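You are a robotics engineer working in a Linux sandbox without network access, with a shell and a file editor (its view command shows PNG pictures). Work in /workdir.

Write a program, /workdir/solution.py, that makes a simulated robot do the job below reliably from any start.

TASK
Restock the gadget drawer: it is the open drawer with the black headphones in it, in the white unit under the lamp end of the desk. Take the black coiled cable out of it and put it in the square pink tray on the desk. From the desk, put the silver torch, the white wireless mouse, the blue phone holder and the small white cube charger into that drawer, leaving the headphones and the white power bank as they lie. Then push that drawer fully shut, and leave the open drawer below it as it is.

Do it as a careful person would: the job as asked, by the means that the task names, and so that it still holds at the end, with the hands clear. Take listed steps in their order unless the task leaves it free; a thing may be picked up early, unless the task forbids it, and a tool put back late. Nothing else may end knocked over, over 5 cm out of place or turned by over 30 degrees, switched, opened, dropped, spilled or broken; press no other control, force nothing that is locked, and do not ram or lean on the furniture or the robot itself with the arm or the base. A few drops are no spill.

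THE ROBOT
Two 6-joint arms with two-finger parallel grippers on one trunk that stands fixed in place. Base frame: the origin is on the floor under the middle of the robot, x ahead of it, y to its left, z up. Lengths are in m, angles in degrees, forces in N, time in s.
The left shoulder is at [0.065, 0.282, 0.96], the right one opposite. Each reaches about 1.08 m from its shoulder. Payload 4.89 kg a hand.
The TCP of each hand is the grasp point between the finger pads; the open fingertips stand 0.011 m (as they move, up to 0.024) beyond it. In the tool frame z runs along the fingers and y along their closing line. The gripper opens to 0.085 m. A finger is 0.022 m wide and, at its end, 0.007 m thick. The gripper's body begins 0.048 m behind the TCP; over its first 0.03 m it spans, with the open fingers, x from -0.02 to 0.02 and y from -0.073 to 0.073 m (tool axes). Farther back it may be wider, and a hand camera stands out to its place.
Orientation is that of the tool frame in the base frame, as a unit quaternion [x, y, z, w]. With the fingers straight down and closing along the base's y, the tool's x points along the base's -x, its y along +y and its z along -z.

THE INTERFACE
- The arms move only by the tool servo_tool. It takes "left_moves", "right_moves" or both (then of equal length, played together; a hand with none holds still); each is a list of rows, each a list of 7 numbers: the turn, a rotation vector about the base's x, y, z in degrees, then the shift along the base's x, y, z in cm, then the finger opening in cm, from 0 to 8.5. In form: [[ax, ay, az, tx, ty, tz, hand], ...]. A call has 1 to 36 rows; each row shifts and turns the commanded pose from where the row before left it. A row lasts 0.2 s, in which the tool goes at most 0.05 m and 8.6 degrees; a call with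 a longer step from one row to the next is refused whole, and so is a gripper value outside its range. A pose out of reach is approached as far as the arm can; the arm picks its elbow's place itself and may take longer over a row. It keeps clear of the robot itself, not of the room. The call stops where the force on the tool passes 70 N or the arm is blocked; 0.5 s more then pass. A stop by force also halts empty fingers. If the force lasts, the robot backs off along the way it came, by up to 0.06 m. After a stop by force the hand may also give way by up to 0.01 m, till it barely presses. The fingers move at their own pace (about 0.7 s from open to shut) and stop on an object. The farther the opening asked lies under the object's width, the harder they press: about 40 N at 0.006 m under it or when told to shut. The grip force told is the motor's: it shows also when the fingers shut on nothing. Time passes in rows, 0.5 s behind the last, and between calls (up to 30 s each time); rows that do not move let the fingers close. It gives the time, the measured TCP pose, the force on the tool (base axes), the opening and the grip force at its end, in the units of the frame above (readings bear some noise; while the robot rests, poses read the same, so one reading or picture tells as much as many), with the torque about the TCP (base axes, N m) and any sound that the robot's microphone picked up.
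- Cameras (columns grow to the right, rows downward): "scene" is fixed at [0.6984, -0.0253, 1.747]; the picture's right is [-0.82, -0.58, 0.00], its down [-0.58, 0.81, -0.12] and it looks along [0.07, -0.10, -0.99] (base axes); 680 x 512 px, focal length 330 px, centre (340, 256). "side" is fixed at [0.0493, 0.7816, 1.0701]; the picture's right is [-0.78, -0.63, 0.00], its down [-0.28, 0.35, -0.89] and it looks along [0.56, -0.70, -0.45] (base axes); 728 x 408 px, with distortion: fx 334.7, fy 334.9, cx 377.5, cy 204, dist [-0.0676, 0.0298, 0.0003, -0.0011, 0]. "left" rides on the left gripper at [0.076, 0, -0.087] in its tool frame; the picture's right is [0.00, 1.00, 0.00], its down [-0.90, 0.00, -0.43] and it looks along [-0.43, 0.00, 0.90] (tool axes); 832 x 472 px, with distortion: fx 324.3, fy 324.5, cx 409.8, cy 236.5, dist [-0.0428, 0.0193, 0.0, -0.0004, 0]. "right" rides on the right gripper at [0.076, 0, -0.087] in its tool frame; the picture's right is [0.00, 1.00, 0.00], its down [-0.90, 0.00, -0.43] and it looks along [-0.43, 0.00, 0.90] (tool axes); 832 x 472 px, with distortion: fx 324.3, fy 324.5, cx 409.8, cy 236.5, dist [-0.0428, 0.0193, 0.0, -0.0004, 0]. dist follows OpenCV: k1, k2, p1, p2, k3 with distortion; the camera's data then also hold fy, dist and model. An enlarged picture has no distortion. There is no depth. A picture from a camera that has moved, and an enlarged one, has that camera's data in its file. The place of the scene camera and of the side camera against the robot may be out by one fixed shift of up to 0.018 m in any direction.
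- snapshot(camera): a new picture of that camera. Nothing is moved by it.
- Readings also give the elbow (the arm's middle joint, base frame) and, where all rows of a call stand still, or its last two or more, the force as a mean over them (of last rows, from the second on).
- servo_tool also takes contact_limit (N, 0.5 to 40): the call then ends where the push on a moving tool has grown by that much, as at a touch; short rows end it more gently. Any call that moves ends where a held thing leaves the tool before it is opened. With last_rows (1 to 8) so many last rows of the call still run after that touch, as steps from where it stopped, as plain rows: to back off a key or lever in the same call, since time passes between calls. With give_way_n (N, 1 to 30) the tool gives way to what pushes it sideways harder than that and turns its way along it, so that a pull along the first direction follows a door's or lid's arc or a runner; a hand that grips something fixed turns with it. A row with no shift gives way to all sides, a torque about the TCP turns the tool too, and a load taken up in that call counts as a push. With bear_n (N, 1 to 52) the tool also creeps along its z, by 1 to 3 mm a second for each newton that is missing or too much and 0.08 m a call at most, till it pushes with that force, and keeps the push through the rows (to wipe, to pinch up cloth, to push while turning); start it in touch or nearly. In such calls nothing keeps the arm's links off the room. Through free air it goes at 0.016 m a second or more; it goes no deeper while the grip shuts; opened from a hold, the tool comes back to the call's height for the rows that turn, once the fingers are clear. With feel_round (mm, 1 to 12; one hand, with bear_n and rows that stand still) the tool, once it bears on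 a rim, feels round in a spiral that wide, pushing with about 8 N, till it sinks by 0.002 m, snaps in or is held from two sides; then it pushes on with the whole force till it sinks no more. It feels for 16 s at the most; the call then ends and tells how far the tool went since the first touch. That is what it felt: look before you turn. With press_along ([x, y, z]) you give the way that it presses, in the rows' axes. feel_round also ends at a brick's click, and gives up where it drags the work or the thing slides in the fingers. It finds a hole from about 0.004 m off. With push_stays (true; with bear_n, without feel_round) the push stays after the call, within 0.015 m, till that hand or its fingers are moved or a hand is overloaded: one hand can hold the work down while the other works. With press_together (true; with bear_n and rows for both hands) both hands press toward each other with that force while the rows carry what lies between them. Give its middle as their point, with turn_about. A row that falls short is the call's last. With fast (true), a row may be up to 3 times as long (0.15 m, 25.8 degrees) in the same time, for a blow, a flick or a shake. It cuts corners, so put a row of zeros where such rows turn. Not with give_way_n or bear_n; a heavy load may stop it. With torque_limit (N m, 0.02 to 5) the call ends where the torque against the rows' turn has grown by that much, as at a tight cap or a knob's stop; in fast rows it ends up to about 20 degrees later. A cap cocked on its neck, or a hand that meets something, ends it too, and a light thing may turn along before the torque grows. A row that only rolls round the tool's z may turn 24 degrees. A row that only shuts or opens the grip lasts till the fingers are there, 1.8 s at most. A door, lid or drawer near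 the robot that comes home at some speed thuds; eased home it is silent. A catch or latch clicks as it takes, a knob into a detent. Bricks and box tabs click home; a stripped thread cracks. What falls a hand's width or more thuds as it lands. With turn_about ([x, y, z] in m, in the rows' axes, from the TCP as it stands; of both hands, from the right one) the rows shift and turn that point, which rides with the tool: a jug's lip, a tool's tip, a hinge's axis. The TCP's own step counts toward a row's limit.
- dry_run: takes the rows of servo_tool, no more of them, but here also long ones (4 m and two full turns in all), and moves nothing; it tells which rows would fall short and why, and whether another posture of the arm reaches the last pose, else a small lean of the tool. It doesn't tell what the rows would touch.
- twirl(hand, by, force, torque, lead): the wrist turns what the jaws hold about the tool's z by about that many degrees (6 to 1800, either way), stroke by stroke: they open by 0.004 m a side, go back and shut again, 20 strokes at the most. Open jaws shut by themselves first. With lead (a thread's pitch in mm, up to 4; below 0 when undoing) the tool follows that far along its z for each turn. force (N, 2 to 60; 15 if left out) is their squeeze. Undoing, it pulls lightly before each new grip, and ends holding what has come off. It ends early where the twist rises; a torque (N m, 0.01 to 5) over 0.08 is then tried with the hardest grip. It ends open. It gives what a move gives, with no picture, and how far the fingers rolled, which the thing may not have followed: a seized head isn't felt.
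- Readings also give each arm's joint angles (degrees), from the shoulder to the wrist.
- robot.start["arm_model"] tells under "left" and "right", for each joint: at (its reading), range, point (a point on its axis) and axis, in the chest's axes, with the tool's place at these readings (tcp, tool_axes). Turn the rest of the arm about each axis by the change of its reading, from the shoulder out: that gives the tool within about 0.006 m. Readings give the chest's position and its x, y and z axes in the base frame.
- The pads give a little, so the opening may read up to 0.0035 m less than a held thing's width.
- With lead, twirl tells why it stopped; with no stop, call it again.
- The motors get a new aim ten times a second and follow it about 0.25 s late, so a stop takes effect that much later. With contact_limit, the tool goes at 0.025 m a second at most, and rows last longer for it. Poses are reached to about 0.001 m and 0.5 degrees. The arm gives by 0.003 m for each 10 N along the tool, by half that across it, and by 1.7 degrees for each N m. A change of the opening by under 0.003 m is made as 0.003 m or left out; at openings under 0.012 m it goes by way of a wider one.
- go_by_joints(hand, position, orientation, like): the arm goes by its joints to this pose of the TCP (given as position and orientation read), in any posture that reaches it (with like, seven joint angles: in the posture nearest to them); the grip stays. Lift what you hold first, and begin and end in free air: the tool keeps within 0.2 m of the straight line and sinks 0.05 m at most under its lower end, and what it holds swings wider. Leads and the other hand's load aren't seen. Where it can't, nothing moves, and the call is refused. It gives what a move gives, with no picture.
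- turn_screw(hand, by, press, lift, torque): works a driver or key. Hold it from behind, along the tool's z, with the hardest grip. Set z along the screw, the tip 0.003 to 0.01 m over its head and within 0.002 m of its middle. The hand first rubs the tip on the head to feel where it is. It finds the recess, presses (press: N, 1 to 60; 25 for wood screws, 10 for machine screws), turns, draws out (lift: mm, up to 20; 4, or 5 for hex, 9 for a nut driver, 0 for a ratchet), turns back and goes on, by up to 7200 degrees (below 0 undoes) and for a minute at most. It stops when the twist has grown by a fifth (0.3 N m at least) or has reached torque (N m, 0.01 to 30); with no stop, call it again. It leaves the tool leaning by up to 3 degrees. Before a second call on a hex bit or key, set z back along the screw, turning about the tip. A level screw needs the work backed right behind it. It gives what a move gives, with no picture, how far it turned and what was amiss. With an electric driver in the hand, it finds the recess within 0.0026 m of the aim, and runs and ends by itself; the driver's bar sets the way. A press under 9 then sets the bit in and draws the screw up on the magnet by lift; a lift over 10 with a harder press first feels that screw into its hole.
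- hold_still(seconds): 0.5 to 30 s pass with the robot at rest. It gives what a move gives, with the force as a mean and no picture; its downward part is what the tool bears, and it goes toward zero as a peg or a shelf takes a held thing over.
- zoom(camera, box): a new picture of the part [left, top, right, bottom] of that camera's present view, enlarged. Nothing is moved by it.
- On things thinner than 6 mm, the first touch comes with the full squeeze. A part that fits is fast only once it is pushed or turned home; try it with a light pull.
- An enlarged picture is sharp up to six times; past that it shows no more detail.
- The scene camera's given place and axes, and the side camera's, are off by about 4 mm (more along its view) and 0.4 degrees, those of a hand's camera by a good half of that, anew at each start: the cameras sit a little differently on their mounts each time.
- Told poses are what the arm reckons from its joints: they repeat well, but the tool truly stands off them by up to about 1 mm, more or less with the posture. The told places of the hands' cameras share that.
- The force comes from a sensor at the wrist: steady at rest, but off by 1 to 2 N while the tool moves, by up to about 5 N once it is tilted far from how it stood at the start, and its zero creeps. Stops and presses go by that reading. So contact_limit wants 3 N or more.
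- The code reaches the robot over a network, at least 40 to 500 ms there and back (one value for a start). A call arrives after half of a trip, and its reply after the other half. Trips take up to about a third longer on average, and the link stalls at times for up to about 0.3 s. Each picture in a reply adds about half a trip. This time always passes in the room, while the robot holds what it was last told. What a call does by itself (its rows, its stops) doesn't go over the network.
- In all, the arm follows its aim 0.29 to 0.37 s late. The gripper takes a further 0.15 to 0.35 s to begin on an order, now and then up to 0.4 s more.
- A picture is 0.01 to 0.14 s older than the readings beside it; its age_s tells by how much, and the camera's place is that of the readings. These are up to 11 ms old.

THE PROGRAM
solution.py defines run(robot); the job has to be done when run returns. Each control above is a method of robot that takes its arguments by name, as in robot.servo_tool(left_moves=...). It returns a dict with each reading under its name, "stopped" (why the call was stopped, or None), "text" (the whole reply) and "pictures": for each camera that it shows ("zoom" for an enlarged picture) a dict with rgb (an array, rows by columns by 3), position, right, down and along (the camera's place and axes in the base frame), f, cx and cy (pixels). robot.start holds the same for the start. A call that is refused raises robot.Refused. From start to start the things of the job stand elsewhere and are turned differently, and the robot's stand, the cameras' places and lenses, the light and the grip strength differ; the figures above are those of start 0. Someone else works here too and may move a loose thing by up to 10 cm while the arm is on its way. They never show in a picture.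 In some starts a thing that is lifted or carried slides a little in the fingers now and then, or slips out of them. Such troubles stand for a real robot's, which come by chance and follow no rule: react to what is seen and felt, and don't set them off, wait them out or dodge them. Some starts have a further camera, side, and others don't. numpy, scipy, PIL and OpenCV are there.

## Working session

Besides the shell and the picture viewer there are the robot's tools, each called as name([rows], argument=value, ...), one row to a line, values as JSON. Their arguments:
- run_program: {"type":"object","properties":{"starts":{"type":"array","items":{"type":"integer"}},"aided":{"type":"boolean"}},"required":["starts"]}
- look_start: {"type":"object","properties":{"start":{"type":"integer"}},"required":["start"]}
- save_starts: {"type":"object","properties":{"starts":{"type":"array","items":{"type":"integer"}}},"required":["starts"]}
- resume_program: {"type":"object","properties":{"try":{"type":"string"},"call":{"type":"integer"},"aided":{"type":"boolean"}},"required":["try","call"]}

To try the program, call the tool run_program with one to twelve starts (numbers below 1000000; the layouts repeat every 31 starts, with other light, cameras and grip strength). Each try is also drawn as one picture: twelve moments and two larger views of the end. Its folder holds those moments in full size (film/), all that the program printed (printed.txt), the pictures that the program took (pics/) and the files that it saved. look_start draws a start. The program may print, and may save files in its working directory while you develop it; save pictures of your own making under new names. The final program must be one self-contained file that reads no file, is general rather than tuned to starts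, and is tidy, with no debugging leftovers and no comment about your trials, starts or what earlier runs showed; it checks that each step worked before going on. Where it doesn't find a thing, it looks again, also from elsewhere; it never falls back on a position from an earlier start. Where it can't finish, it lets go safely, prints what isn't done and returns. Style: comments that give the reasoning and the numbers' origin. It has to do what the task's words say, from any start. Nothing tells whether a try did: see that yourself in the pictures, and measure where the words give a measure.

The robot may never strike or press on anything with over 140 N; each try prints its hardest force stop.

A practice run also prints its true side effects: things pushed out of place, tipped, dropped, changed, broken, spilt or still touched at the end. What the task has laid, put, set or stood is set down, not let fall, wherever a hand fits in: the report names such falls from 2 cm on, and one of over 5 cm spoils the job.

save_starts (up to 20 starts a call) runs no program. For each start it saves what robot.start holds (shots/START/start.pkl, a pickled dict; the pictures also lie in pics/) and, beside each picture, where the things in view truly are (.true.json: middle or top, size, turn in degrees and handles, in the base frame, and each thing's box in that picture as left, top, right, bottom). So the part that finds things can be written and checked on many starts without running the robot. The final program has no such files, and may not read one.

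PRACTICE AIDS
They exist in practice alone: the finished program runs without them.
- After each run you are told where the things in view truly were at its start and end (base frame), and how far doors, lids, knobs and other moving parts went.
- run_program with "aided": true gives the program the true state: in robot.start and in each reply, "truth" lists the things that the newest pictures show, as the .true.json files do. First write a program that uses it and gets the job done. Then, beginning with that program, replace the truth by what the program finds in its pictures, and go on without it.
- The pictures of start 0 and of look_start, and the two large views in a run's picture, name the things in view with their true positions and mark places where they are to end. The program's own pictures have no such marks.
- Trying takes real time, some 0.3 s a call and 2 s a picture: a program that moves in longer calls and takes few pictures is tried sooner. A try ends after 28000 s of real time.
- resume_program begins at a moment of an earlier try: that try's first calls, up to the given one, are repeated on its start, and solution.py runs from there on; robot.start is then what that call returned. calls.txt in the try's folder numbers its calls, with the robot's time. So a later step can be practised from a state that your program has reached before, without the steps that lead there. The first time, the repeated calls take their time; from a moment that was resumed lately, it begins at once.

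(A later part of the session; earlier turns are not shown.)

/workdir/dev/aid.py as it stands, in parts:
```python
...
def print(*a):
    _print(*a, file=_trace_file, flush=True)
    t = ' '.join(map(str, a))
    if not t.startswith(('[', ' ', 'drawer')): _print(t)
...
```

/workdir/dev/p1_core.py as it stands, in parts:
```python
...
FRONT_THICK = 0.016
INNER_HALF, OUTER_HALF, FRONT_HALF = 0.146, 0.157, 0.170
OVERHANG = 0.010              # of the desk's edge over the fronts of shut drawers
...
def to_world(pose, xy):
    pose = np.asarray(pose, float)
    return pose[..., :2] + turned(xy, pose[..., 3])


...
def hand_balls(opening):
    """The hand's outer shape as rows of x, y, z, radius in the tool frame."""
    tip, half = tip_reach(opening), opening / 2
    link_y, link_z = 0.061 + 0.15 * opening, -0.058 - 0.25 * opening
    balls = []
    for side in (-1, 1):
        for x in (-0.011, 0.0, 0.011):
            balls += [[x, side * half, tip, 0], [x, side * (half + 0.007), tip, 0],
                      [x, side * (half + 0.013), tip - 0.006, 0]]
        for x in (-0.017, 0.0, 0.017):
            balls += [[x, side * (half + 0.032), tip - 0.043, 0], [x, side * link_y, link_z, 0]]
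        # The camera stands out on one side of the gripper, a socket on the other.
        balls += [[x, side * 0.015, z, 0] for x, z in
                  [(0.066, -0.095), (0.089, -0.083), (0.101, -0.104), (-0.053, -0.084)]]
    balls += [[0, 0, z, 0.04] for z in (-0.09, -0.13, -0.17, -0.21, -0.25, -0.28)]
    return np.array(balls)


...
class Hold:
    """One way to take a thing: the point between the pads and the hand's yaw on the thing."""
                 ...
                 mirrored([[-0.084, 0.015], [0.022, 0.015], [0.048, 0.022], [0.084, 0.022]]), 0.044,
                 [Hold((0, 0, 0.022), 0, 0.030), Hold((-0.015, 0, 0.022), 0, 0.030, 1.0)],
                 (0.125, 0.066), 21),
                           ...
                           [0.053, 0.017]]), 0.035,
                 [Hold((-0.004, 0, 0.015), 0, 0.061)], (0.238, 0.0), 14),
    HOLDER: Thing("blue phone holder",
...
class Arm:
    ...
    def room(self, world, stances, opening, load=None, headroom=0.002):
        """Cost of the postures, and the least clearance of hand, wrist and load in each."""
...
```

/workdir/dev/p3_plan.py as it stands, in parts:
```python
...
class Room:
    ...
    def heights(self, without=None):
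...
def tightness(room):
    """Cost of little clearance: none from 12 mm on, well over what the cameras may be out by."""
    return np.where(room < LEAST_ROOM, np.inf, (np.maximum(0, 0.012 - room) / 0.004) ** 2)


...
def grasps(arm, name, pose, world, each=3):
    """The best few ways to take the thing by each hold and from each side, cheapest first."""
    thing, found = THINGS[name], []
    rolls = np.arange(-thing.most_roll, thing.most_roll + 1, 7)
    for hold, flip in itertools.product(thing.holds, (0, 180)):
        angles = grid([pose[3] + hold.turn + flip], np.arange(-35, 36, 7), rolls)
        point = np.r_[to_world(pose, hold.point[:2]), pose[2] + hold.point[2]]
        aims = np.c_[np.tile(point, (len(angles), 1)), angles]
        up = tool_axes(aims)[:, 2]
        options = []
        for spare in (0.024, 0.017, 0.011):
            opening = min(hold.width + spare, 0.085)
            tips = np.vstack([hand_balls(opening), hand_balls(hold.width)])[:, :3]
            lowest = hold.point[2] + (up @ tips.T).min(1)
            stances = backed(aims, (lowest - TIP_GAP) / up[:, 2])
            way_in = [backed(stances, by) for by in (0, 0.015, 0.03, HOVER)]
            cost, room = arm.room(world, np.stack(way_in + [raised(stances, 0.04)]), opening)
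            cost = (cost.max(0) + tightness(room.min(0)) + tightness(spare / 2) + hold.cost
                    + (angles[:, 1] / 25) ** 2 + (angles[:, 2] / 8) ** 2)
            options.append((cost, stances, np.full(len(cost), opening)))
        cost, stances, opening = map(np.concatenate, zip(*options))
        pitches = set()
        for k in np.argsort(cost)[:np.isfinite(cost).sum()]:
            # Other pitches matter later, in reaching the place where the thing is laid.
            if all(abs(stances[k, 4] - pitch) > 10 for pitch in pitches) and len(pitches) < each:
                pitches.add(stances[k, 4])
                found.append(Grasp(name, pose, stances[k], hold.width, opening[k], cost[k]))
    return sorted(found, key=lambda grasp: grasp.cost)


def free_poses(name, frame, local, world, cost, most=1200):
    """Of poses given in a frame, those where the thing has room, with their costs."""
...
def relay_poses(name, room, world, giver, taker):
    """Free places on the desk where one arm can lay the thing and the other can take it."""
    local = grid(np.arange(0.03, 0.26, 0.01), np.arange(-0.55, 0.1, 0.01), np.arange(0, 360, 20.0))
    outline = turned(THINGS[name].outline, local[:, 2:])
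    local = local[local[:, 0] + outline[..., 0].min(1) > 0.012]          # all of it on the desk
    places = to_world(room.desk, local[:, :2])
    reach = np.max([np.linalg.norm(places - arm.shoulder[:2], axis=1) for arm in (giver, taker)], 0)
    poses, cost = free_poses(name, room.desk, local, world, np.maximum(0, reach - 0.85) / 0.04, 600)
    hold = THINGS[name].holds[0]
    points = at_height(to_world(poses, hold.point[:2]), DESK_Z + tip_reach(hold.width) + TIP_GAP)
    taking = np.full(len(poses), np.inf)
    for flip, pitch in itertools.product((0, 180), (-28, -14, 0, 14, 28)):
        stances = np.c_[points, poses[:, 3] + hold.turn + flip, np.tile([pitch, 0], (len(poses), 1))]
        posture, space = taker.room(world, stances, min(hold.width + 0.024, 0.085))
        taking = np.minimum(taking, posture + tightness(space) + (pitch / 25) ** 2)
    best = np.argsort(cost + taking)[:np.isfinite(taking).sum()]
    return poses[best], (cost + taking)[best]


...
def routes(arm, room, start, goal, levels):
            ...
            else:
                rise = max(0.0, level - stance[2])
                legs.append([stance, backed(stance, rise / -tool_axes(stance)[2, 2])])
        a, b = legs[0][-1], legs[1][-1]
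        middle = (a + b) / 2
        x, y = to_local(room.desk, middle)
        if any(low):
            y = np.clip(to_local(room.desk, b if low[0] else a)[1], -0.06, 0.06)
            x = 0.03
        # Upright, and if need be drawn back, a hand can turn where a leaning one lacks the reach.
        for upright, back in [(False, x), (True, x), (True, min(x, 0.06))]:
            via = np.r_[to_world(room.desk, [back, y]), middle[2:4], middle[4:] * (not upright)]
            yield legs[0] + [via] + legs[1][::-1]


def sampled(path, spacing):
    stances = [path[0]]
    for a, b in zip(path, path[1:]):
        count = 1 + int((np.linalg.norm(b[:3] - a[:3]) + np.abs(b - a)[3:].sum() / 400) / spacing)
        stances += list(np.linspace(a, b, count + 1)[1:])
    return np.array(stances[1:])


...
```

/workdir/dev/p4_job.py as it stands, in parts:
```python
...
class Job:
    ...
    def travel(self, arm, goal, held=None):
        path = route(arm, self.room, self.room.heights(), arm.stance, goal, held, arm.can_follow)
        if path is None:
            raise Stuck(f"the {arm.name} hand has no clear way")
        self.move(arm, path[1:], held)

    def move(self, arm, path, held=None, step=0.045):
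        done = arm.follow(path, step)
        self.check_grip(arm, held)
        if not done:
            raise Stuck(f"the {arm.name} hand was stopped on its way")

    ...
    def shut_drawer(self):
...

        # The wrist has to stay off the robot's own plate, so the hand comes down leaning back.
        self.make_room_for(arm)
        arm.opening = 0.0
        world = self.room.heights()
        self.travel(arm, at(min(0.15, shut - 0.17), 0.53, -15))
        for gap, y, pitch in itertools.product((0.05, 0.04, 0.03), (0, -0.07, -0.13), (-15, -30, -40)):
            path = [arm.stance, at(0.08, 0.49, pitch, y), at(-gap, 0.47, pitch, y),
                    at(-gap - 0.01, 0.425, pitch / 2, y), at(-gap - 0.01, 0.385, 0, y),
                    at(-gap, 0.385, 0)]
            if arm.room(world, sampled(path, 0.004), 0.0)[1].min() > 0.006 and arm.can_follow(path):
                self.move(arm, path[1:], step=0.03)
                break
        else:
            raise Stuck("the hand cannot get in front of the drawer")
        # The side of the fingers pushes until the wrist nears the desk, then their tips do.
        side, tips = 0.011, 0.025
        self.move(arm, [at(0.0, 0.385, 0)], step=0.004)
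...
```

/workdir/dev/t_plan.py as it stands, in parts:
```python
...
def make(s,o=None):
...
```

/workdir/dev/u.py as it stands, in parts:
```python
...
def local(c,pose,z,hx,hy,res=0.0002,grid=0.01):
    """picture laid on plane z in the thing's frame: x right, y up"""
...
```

View /workdir/v/a.png

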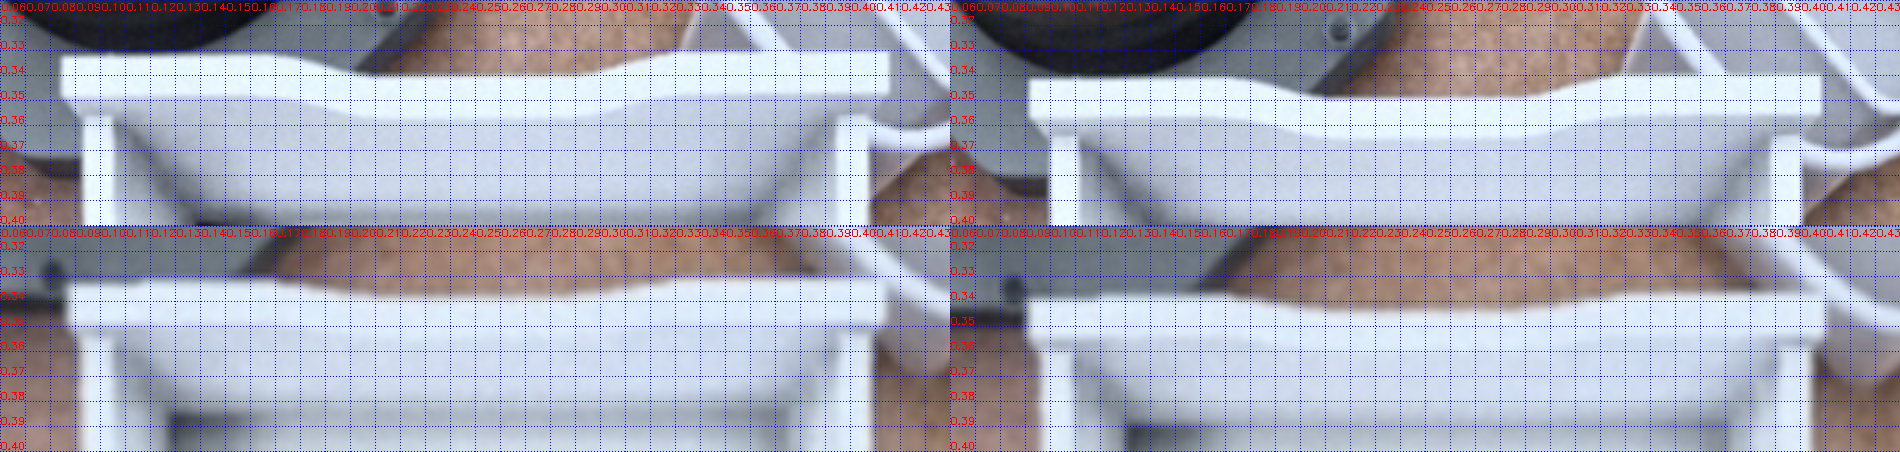

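```bash
cd /workdir; python3 - <<'E'
p='dev/p1_core.py'; s=open(p).read()
s=s.replace("INNER_HALF, OUTER_HALF, FRONT_HALF = 0.146, 0.157, 0.170","INNER_HALF, OUTER_HALF, FRONT_HALF = 0.145, 0.157, 0.159")
s=s.replace("[Hold((0, 0, 0.022), 0, 0.030), Hold((-0.015, 0, 0.022), 0, 0.030, 1.0)],","[Hold((0, 0, 0.022), 0, 0.030), Hold((-0.015, 0, 0.022), 0, 0.030, 1.5),\n                  Hold((-0.035, 0, 0.022), 0, 0.030, 6.0)],")
s=s.replace("[Hold((-0.004, 0, 0.015), 0, 0.061)], ","[Hold((x, 0, 0.015), 0, 0.060, cost) for x, cost in [(-0.004, 0), (0.010, 2),\n                                                                      (0.024, 5), (-0.018, 4)]],\n                 ")
open(p,'w').write(s)
p='dev/p3_plan.py'; s=open(p).read()
s=s.replace('''            cost = (cost.max(0) + tightness(room.min(0))''','''            room[0] = np.minimum(room[0], 2 * arm.room(world, stances, hold.width)[1])
            cost = (cost.max(0) + tightness(room.min(0))''')
s=s.replace('''            x = 0.03
''','''            x = 0.06
''')
s=s.replace('''        for upright, back in [(False, x), (True, x), (True, min(x, 0.06))]:''','''        for upright, back in [(False, max(x, 0.1)), (False, x), (True, x), (True, min(x, 0.06))]:''')
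s=s.replace('''    poses, cost = free_poses(name, room.desk, local, world, np.maximum(0, reach - 0.85) / 0.04, 600)''','''    cost = np.maximum(0, reach - 0.85) / 0.04 + np.maximum(0, 0.08 - local[:, 0]) / 0.03
    poses, cost = free_poses(name, room.desk, local, world, cost, 600)''')
open(p,'w').write(s)
p='dev/p4_job.py'; s=open(p).read()
s=s.replace('''                    at(-gap - 0.01, 0.425, pitch / 2, y), at(-gap - 0.01, 0.385, 0, y),
                    at(-gap, 0.385, 0)]''','''                    at(-gap, 0.41, pitch, y), at(-gap - 0.005, 0.38, pitch / 2, y),
                    at(-gap, 0.38, 0)]''').replace("0.385","0.38")
s=s.replace("        self.move(arm, path[1:], held)\n","        self.move(arm, path[1:], held, 0.028 if held else 0.045)\n")
open(p,'w').write(s)
E
cat > dev/t_push.py <<'E'
exec(open('/workdir/dev/t_plan.py').read().split("if __name__")[0])
for ox in (-0.1,-0.05,0,0.05):
  for oy in (-.05,0,.05):
    job=make(0,np.array([ox,oy,0])); arm=job.left; drawer=job.room.drawer; world=job.room.heights(); ok=[]
    def at(x, z, pitch, y=0.0): return np.r_[to_world(drawer, [x, y]), z, drawer[3], pitch, 0]
    for gap, y, pitch in itertools.product((0.05, 0.04, 0.03), (0, -0.07, -0.13), (-15, -30, -40)):
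        path = [at(.15,.53,-15), at(0.08, 0.49, pitch, y), at(-gap, 0.47, pitch, y),at(-gap, 0.41, pitch, y), at(-gap - 0.005, 0.38, pitch / 2, y),at(-gap, 0.38, 0)]
        st=sampled(path,.004); c,r=arm.room(world,st,0.0)
        if r.min()>.006: ok.append((gap,y,pitch,round(float(r.min()),3)))
        elif ox==-.1 and oy==0 and y==0 and pitch<-20: print(gap,pitch,st[r.argmin()].round(3),c[r.argmin()])
    print(ox,oy,len(ok),ok[:4])
E
python3 dev/t_push.py
```

```text
-0.1 -0.05 0 []
0.05 -30 [  0.186   0.25    0.384   0.    -16.765   0.   ] 0.0
0.05 -40 [  0.187   0.25    0.393   0.    -28.571   0.   ] 0.0
0.04 -30 [  0.196   0.25    0.385   0.    -17.647   0.   ] 0.0
0.04 -40 [  0.197   0.25    0.393   0.    -28.571   0.   ] 0.0
0.03 -30 [  0.206   0.25    0.385   0.    -17.647   0.   ] 0.0
0.03 -40 [  0.207   0.25    0.393   0.    -28.571   0.   ] 0.0
-0.1 0 0 []
-0.1 0.05 0 []
-0.05 -0.05 0 []
-0.05 0 0 []
-0.05 0.05 0 []
0 -0.05 0 []
0 0 0 []
0 0.05 0 []
0.05 -0.05 0 []
0.05 0 0 []
0.05 0.05 0 []
```

```bash
cd /workdir; python3 - <<'E'
p='dev/p1_core.py'; s=open(p).read()
s=s.replace("[(0.066, -0.095), (0.089, -0.083), (0.101, -0.104), (-0.053, -0.084)]]","[(0.066, -0.095), (0.089, -0.083), (0.101, -0.104), (-0.053, -0.084),\n                   (0.02, -0.048), (-0.02, -0.048), (0.04, -0.078), (-0.04, -0.078)]]")
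s=s.replace("(-0.09, -0.13, -0.17, -0.21, -0.25, -0.28)","(-0.118, -0.15, -0.18, -0.21, -0.25, -0.28)")
open(p,'w').write(s)
p='dev/p4_job.py'; s=open(p).read()
s=s.replace("0.38, pitch / 2","0.385, pitch / 2").replace("0.38, 0)","0.385, 0)")
open(p,'w').write(s)
E
sed -i 's/0.38, /0.385, /g' dev/t_push.py; python3 dev/t_push.py; grep -n "0.38" dev/p4_job.py
```

```text
-0.1 -0.05 7 [(0.05, 0, -40, 0.006), (0.05, -0.07, -40, 0.006), (0.05, -0.13, -30, 0.018), (0.05, -0.13, -40, 0.006)]
0.05 -30 [  0.198   0.25    0.471   0.    -30.      0.   ] inf
0.05 -40 [  0.186   0.25    0.385   0.    -17.143   0.   ] inf
0.04 -30 [  0.195   0.25    0.387   0.    -15.938   0.   ] inf
0.04 -40 [  0.199   0.25    0.405   0.    -35.789   0.   ] 0.0
0.03 -30 [  0.207   0.25    0.393   0.    -19.688   0.   ] 0.0
0.03 -40 [  0.209   0.25    0.405   0.    -35.789   0.   ] 0.0
-0.1 0 4 [(0.05, -0.07, -40, 0.006), (0.05, -0.13, -40, 0.006), (0.04, -0.07, -30, 0.008), (0.04, -0.13, -30, 0.008)]
-0.1 0.05 0 []
-0.05 -0.05 11 [(0.05, 0, -30, 0.018), (0.05, 0, -40, 0.006), (0.05, -0.07, -30, 0.018), (0.05, -0.07, -40, 0.006)]
-0.05 0 10 [(0.05, 0, -30, 0.018), (0.05, 0, -40, 0.006), (0.05, -0.07, -30, 0.018), (0.05, -0.07, -40, 0.006)]
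-0.05 0.05 9 [(0.05, 0, -30, 0.018), (0.05, 0, -40, 0.006), (0.05, -0.07, -30, 0.018), (0.05, -0.07, -40, 0.006)]
0 -0.05 18 [(0.05, 0, -15, 0.028), (0.05, 0, -30, 0.018), (0.05, 0, -40, 0.006), (0.05, -0.07, -15, 0.028)]
0 0 18 [(0.05, 0, -15, 0.028), (0.05, 0, -30, 0.018), (0.05, 0, -40, 0.006), (0.05, -0.07, -15, 0.028)]
0 0.05 18 [(0.05, 0, -15, 0.028), (0.05, 0, -30, 0.018), (0.05, 0, -40, 0.006), (0.05, -0.07, -15, 0.028)]
0.05 -0.05 18 [(0.05, 0, -15, 0.028), (0.05, 0, -30, 0.018), (0.05, 0, -40, 0.006), (0.05, -0.07, -15, 0.028)]
0.05 0 18 [(0.05, 0, -15, 0.028), (0.05, 0, -30, 0.018), (0.05, 0, -40, 0.006), (0.05, -0.07, -15, 0.028)]
0.05 0.05 18 [(0.05, 0, -15, 0.028), (0.05, 0, -30, 0.018), (0.05, 0, -40, 0.006), (0.05, -0.07, -15, 0.028)]
72:        for arm, places in ((self.left, (0.05, -0.17, -0.38)), (self.right, (-0.3, -0.55, -0.77))):
257:                    at(-gap, 0.41, pitch, y), at(-gap - 0.005, 0.385, pitch / 2, y),
258:                    at(-gap, 0.385, 0)]
266:        self.move(arm, [at(0.0, 0.385, 0)], step=0.004)
267:        self.move(arm, [at(shut - 0.15 - side, 0.385, 0)], step=0.01)
268:        self.move(arm, [at(shut - 0.20, 0.385, 0), at(shut - 0.20, 0.36, 45)], step=0.02)
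```

```bash
cd /workdir; ls; ls dev runs; wc -l dev/*.py; cat dev/p1_core.py
```

```text
dev
pics
runs
shots
solution.py
start0
v
dev:
aid.py
base_explore.py
build.py
ds.py
mont.py
p1_core.py
p2_vision.py
p3_plan.py
p4_job.py
summ.py
summ2.py
t_dbg.py
t_ik.py
t_plan.py
t_push.py
u.py

runs:
003_start0
004_start23
005_start2
006_start2
007_start0
008_start0
009_start0
010_start1
010_start13
010_start2
010_start3
011_start10
011_start11
011_start12
011_start2
011_start4
011_start5
011_start6
011_start7
011_start8
011_start9
  125 dev/aid.py
   29 dev/base_explore.py
    7 dev/build.py
   19 dev/ds.py
   15 dev/mont.py
  388 dev/p1_core.py
   16 dev/p2_vision.py
  256 dev/p3_plan.py
  312 dev/p4_job.py
   18 dev/summ.py
   19 dev/summ2.py
   13 dev/t_dbg.py
    8 dev/t_ik.py
   34 dev/t_plan.py
   11 dev/t_push.py
   50 dev/u.py
 1320 total
import itertools
from dataclasses import dataclass, field

import cv2
import numpy as np
from scipy.spatial.transform import Rotation

# ----------------------------------------------------------------------------------------------
# Sizes of the furniture, in metres. Where it stands is found in the pictures at every start.
# The drawer's frame has its origin in the middle of the front's outer face, x into the unit.
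# ----------------------------------------------------------------------------------------------
DESK_Z = 0.734
DRAWER_Z = 0.287              # the drawer's floor
WALL_Z = 0.412                # top of its side walls
FRONT_Z = 0.430               # top of its front, beside the grip notch
FRONT_THICK = 0.016
INNER_HALF, OUTER_HALF, FRONT_HALF = 0.145, 0.157, 0.159
OVERHANG = 0.010              # of the desk's edge over the fronts of shut drawers
TRAY_HALF = np.array([0.075, 0.065])
TRAY_HEIGHT, TRAY_WALL, TRAY_FLOOR = 0.030, 0.004, 0.004


class Stuck(Exception):
    """A step cannot be done from the present state."""


class Lost(Stuck):
    """A thing is seen nowhere."""


# ----------------------------------------------------------------------------------------------
# Geometry. A pose is (x, y, z of the surface under the thing, yaw); a stance of a hand is
# (x, y, z, yaw, pitch, roll) with zero angles for fingers down and the camera on the robot's
# side. Pitch turns about the closing line, so it keeps both pads flat on an upright side.
# ----------------------------------------------------------------------------------------------
FINGERS_DOWN = np.diag([-1.0, 1.0, -1.0])


def wrap(angle, period=360.0):
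    return (angle + period / 2) % period - period / 2


def turned(xy, yaw):
    c, s = np.cos(np.radians(yaw)), np.sin(np.radians(yaw))
    xy = np.asarray(xy, float)
    return np.stack([c * xy[..., 0] - s * xy[..., 1], s * xy[..., 0] + c * xy[..., 1]], -1)


def to_world(pose, xy):
    pose = np.asarray(pose, float)
    return pose[..., :2] + turned(xy, pose[..., 3])


def to_local(pose, xy):
    return turned(np.asarray(xy, float)[..., :2] - pose[:2], -pose[3])


def at_height(xy, z):
    xy = np.asarray(xy, float)
    return np.concatenate([xy, np.broadcast_to(z, xy.shape[:-1])[..., None]], -1)


def rectangle(x0, x1, y0, y1):
    return np.array([[x0, y0], [x1, y0], [x1, y1], [x0, y1]], float)


def circle(x, y, radius, count=16):
    return np.array([x, y]) + turned([radius, 0.0], np.arange(count) * 360.0 / count)


def along_outline(corners, spacing):
    """Evenly spaced points round a polygon."""
    closed = np.vstack([corners, corners[:1]])
    length = np.r_[0, np.cumsum(np.linalg.norm(np.diff(closed, axis=0), axis=1))]
    at = np.linspace(0, length[-1], max(8, int(length[-1] / spacing)), endpoint=False)
    return np.stack([np.interp(at, length, column) for column in closed.T], -1)


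def grid(*ranges):
    return np.stack(np.meshgrid(*ranges, indexing="ij"), -1).reshape(-1, len(ranges))


def tool_axes(stance):
    angles = np.asarray(stance, float)[..., 3:] * [1, -1, 1]
    matrices = Rotation.from_euler("ZYX", angles.reshape(-1, 3), degrees=True).as_matrix()
    return (matrices @ FINGERS_DOWN).reshape(angles.shape[:-1] + (3, 3))


def raised(stance, by):
    return stance + np.array([0, 0, by, 0, 0, 0])


def backed(stance, by):
    """The stance drawn back along the fingers."""
    stance = np.array(stance, float)
    stance[..., :3] -= np.asarray(by)[..., None] * tool_axes(stance)[..., 2]
    return stance


def tip_reach(opening):
    """How far the fingertips stand beyond the TCP: they swing forward on their links."""
    return np.interp(opening, [0, 0.035, 0.06, 0.085], [0.024, 0.023, 0.019, 0.011])


def hand_balls(opening):
    """The hand's outer shape as rows of x, y, z, radius in the tool frame."""
    tip, half = tip_reach(opening), opening / 2
    link_y, link_z = 0.061 + 0.15 * opening, -0.058 - 0.25 * opening
    balls = []
    for side in (-1, 1):
        for x in (-0.011, 0.0, 0.011):
            balls += [[x, side * half, tip, 0], [x, side * (half + 0.007), tip, 0],
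                      [x, side * (half + 0.013), tip - 0.006, 0]]
        for x in (-0.017, 0.0, 0.017):
            balls += [[x, side * (half + 0.032), tip - 0.043, 0], [x, side * link_y, link_z, 0]]
        # The camera stands out on one side of the gripper, a socket on the other.
        balls += [[x, side * 0.015, z, 0] for x, z in
                  [(0.066, -0.095), (0.089, -0.083), (0.101, -0.104), (-0.053, -0.084),
                   (0.02, -0.048), (-0.02, -0.048), (0.04, -0.078), (-0.04, -0.078)]]
    balls += [[0, 0, z, 0.04] for z in (-0.118, -0.15, -0.18, -0.21, -0.25, -0.28)]
    return np.array(balls)


# ----------------------------------------------------------------------------------------------
# The things. Outlines are in each thing's own frame, x along its length.
# ----------------------------------------------------------------------------------------------
@dataclass
class Hold:
    """One way to take a thing: the point between the pads and the hand's yaw on the thing."""
    point: tuple
    turn: float
    width: float
    cost: float = 0.0


@dataclass
class Thing:
    title: str
    outline: np.ndarray
    height: float
    holds: list = field(default_factory=list)
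    slot: tuple = None        # where it is best laid, along the drawer, in the drawer's frame
    most_roll: float = 0.0    # of the hand, with the upper fingertip still low on its side


COIL_X, COIL_OUTER, COIL_INNER = -0.0215, 0.035, 0.0255
CABLE, TORCH, MOUSE, HOLDER, CHARGER = "cable", "torch", "mouse", "holder", "charger"
TRAY, HEADPHONES, POWER_BANK, MUG, BOTTLE = "tray", "headphones", "power bank", "mug", "bottle"
GADGETS = (TORCH, MOUSE, HOLDER, CHARGER)


def mirrored(half_outline):
    half_outline = np.array(half_outline, float)
    return np.vstack([half_outline, half_outline[::-1] * [1, -1]])


THINGS = {
    # The coil is pinched by its wall, one finger inside: that needs little room in a corner.
    CABLE: Thing("black coiled cable",
                 np.vstack([circle(COIL_X, 0, COIL_OUTER + 0.002)[2:-1],
                            [[0.067, -0.018], [0.067, 0.019]]]), 0.014,
                 [Hold((*(turned([0.030, 0], at) + [COIL_X, 0]), 0.008), at + 90, 0.013,
                       0.3 * abs(at) / 90 + 0.5 * (abs(at) == 60))
                  for at in (60, 90, 120, 150, 180, -150, -120, -90, -60)]),
    TORCH: Thing("silver torch",
                 mirrored([[-0.084, 0.015], [0.022, 0.015], [0.048, 0.022], [0.084, 0.022]]), 0.044,
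                 [Hold((0, 0, 0.022), 0, 0.030), Hold((-0.015, 0, 0.022), 0, 0.030, 1.5),
                  Hold((-0.035, 0, 0.022), 0, 0.030, 6.0)],
                 (0.125, 0.066), 21),
    MOUSE: Thing("white wireless mouse",
                 mirrored([[-0.053, 0.010], [-0.042, 0.024], [-0.020, 0.032], [0.036, 0.029],
                           [0.053, 0.017]]), 0.035,
                 [Hold((x, 0, 0.015), 0, 0.060, cost) for x, cost in [(-0.004, 0), (0.010, 2),
                                                                      (0.024, 5), (-0.018, 4)]],
                 (0.238, 0.0), 14),
    HOLDER: Thing("blue phone holder",
                  mirrored([[-0.0295, 0.009], [-0.017, 0.023], [0.017, 0.023], [0.0295, 0.009]]),
                  0.023,
                  [Hold((0, 0, 0.012), 0, 0.046), Hold((0, 0, 0.012), 90, 0.059, 0.6)],
                  (0.125, 0.004), 7),
    CHARGER: Thing("small white cube charger",
                   mirrored([[-0.0225, 0.007], [-0.0075, 0.014], [0.0225, 0.014]]), 0.026,
                   [Hold((0.0075, 0, 0.013), 0, 0.028), Hold((0, 0, 0.013), 90, 0.045, 2.5)],
                   (0.235, -0.075), 14),
    TRAY: Thing("pink tray", rectangle(-1, 1, -1, 1) * TRAY_HALF, TRAY_HEIGHT),
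    HEADPHONES: Thing("black headphones",
                      mirrored([[0.0, 0.0], [0.0, 0.048], [-0.092, 0.048], [-0.092, 0.083],
                                [0.04, 0.083], [0.092, 0.03]]), 0.075),
    POWER_BANK: Thing("white power bank", rectangle(-0.070, 0.070, -0.034, 0.034), 0.017),
    MUG: Thing("mug", circle(0, 0, 0.048), 0.097),
    BOTTLE: Thing("bottle", circle(0, 0, 0.040), 0.217),
}


# ----------------------------------------------------------------------------------------------
# Free space
# ----------------------------------------------------------------------------------------------
class HeightMap:
    """The room as seen from above: every cell is solid up to its height.

    Whatever is clear at one height is then clear above it too, so a hand that fits at the
    bottom of a vertical move fits all the way.
    """
    CELL = 0.002
    ORIGIN = np.array([0.1, -0.9])
    SHAPE = (650, 800)

    def __init__(self):
        self.height = np.full(self.SHAPE, DRAWER_Z, np.float32)      # no hand goes any lower
        self.levels = self.distances = None

    def cells(self, xy):
        index = np.rint((xy[..., :2] - self.ORIGIN) / self.CELL).astype(int)
        return tuple(np.clip(index[..., k], 0, self.SHAPE[k] - 1) for k in (0, 1))

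    def add_mask(self, mask, top):
        self.height[mask] = np.maximum(self.height[mask], top)

    def add(self, pose, outline, top):
        corners = (to_world(pose, outline) - self.ORIGIN)[:, ::-1] / self.CELL
        mask = np.zeros(self.SHAPE, np.uint8)
        cv2.fillPoly(mask, [np.rint(corners * 16).astype(np.int32)], 1, shift=4)
        self.add_mask(mask > 0, top)

    def clearance(self, points):
        """Sideways distance from each point to the nearest solid that reaches its height."""
        if self.levels is None:
            self.levels = np.unique(self.height)
            self.distances = np.stack(
                [cv2.distanceTransform((self.height < level).astype(np.uint8), cv2.DIST_L2, 5)
                 for level in self.levels] + [np.full(self.SHAPE, 1e3, np.float32)])
        level = np.searchsorted(self.levels, points[..., 2])
        return self.distances[(level, *self.cells(points))] * self.CELL


# ----------------------------------------------------------------------------------------------
# One arm: its reach, and how it is moved
# ----------------------------------------------------------------------------------------------
class Arm:
    def __init__(self, name, link):
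        self.name, self.link = name, link
        self.opening = 0.085
        model = link.robot.start["arm_model"][name]
        point, axis = np.array(model["point"]), np.array(model["axis"])
        across = axis[1]

        def in_plane(a, b):
            return np.linalg.norm(np.cross(a - b, across))

        self.shoulder = point[0] + link.robot.start["chest position"]
        self.upper, self.fore = in_plane(point[3], point[1]), in_plane(point[4], point[3])
        self.offset = (point[6] - point[0]) @ across
        self.wrist = abs((point[6] - point[5]) @ axis[5])
        self.tool = abs((np.array(model["tcp"]) - point[5]) @ axis[6])

    def reading(self, key):
        return self.link.state[f"{self.name}_{key}"]

    @property
    def stance(self):
        axes = Rotation.from_quat(self.reading("orientation")).as_matrix()
        angles = Rotation.from_matrix(axes @ FINGERS_DOWN).as_euler("ZYX", degrees=True)
        return self.unwound(np.r_[self.reading("position"), angles * [1, -1, 1]])

    def posture(self, stances):
        """Solves the arm, elbow up as it starts, for an array of stances.

        Returns a cost that grows toward the end of its reach (infinite beyond it or a joint's
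        range), balls round its wrist and forearm, and its heading.
        """
        axes = tool_axes(stances)
        fingers = axes[..., 2]
        centre = stances[..., :3] - self.tool * fingers
        x, y, _ = np.moveaxis(centre - self.shoulder, -1, 0)
        heading = np.arctan2(y, x) - np.arcsin(np.clip(self.offset / np.hypot(x, y), -1, 1))
        out = np.stack([np.cos(heading), np.sin(heading), 0 * heading], -1)
        across = np.cross([0, 0, 1], out)
        link = np.cross(fingers, across)
        link /= np.linalg.norm(link, axis=-1, keepdims=True)
        knuckle = centre - self.wrist * link
        wrist = knuckle - self.offset * across
        radial, rise = ((wrist - self.shoulder) * out).sum(-1), wrist[..., 2] - self.shoulder[2]
        cos_bend = ((radial ** 2 + rise ** 2 - self.upper ** 2 - self.fore ** 2)
                    / (2 * self.upper * self.fore))
        bend = np.arccos(np.clip(cos_bend, -1, 1))
        lift = np.arctan2(radial, rise) - np.arctan2(self.fore * np.sin(bend),
                                                     self.upper + self.fore * np.cos(bend))
        elbow = self.shoulder + self.upper * (np.sin(lift)[..., None] * out
                                              + np.cos(lift)[..., None] * [0, 0, 1])
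        flex = lift + bend + np.arctan2(link[..., 2], (link * out).sum(-1))
        spin = np.arccos(np.clip(-(axes[..., 0] * link).sum(-1), -1, 1))
        lift, bend, flex, spin = np.degrees([lift, bend, flex, spin])
        balls = np.stack([(centre + knuckle) / 2, knuckle, (knuckle + wrist) / 2, wrist,
                          0.75 * wrist + 0.25 * elbow, (wrist + elbow) / 2, elbow], -2)
        # The limits keep some degrees off the ends of the joints' ranges, and the wrist off the
        # plate that the arms stand on.
        at_plate = ((balls[..., 0] < np.interp(balls[..., 2], [0.64, 0.70], [0.16, 0.235]))
                    & (abs(balls[..., 2] - 0.78) < 0.135))
        fits = ((bend > 11) & (bend < 158) & (lift < 109) & (flex < 255) & (spin < 168)
                & ~at_plate[..., :4].any(-1))
        cost = (np.maximum(0, 32 - bend) / 10) ** 2 + (np.maximum(0, spin - 100) / 60) ** 2
        return np.where(fits, cost, np.inf), balls, np.degrees(heading)

    def unwound(self, stance):
        """The same stance with the yaw that the last joint reaches without passing its stop."""
        heading = self.posture(stance)[2]
        stance = stance.copy()
        stance[..., 3] = heading + wrap(stance[..., 3] - heading)
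        return stance

    def room(self, world, stances, opening, load=None, headroom=0.002):
        """Cost of the postures, and the least clearance of hand, wrist and load in each."""
        cost, links, _ = self.posture(stances)
        room = np.zeros(cost.shape)
        fits = np.isfinite(cost)
        balls = hand_balls(opening)
        if load is not None:
            balls = np.vstack([balls, np.c_[load, np.zeros(len(load))]])
        chosen = stances[fits]
        points = chosen[:, None, :3] + balls[:, :3] @ np.swapaxes(tool_axes(chosen), -1, -2)
        points = np.concatenate([points, links[fits]], 1)
        radius = np.r_[balls[:, 3], np.full(links.shape[-2], 0.06)]
        points[..., 2] -= radius + headroom
        room[fits] = (world.clearance(points) - radius).min(-1, initial=1.0)
        return cost, room

    def rows(self, path, step):
        """Rows for servo_tool through the stances of a path, easing in and out of each leg."""
        stances = [path[0]]
        for a, b in zip(path, path[1:]):
            size = max(np.linalg.norm(b[:3] - a[:3]) / step, np.abs(b[3:] - a[3:]).sum() / 8.0)
            if size > 0.02:
                ramp = [0.4] if size > 1.5 else []
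                count = max(1, int(np.ceil(size - 2 * sum(ramp))))
                share = np.cumsum(ramp + [1.0] * count + ramp)
                stances += [a + (b - a) * part for part in share / share[-1]]
        stances = np.array(stances if len(stances) > 1 else stances * 2)
        axes = tool_axes(stances)
        turns = Rotation.from_matrix(axes[1:] @ np.swapaxes(axes[:-1], 1, 2))
        return np.c_[turns.as_rotvec(degrees=True), np.diff(stances[:, :3], axis=0) * 100,
                     np.full(len(turns), self.opening * 100)].tolist()

    def can_follow(self, path):
        """Asks the robot itself, which knows its own body better than the model above."""
        rows = self.rows(path, 0.045)
        if len(rows) > 36:
            rows = self.merged(rows, -(-len(rows) // 36))
        reply = self.link.robot.dry_run(**{f"{self.name}_moves": rows})
        return "fall short" not in reply["text"]

    @staticmethod
    def merged(rows, count):
        result = []
        for first in range(0, len(rows), count):
            part = np.array(rows[first:first + count])
            turn = Rotation.identity()
            for row in part:
                turn = Rotation.from_rotvec(row[:3], degrees=True) * turn
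            result.append([*turn.as_rotvec(degrees=True), *part[:, 3:6].sum(0), part[-1, 6]])
        return np.array(result).tolist()

    def follow(self, path, step=0.045, **options):
        """Moves through the stances. False if the robot stopped or fell short on the way."""
        rows = self.rows([self.stance] + [self.unwound(stance) for stance in path], step)
        for first in range(0, len(rows), 36):
            reply = self.link.servo(**{f"{self.name}_moves": rows[first:first + 36]}, **options)
            if reply["stopped"] or "out of reach" in reply["text"]:
                return False
        return True

    def set_opening(self, opening):
        self.opening = float(np.clip(opening, 0, 0.085))
        self.link.servo(**{f"{self.name}_moves": [[0, 0, 0, 0, 0, 0, self.opening * 100]]})

    def grips(self):
        """Whether something keeps the fingers from the opening that they were told."""
        return self.reading("gripper_width") > self.opening + 0.003


class Link:
    """The robot, with its latest readings."""

    def __init__(self, robot):
        self.robot, self.state = robot, robot.start

    def servo(self, **arguments):
        self.state = self.robot.servo_tool(**arguments)
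        return self.state
```

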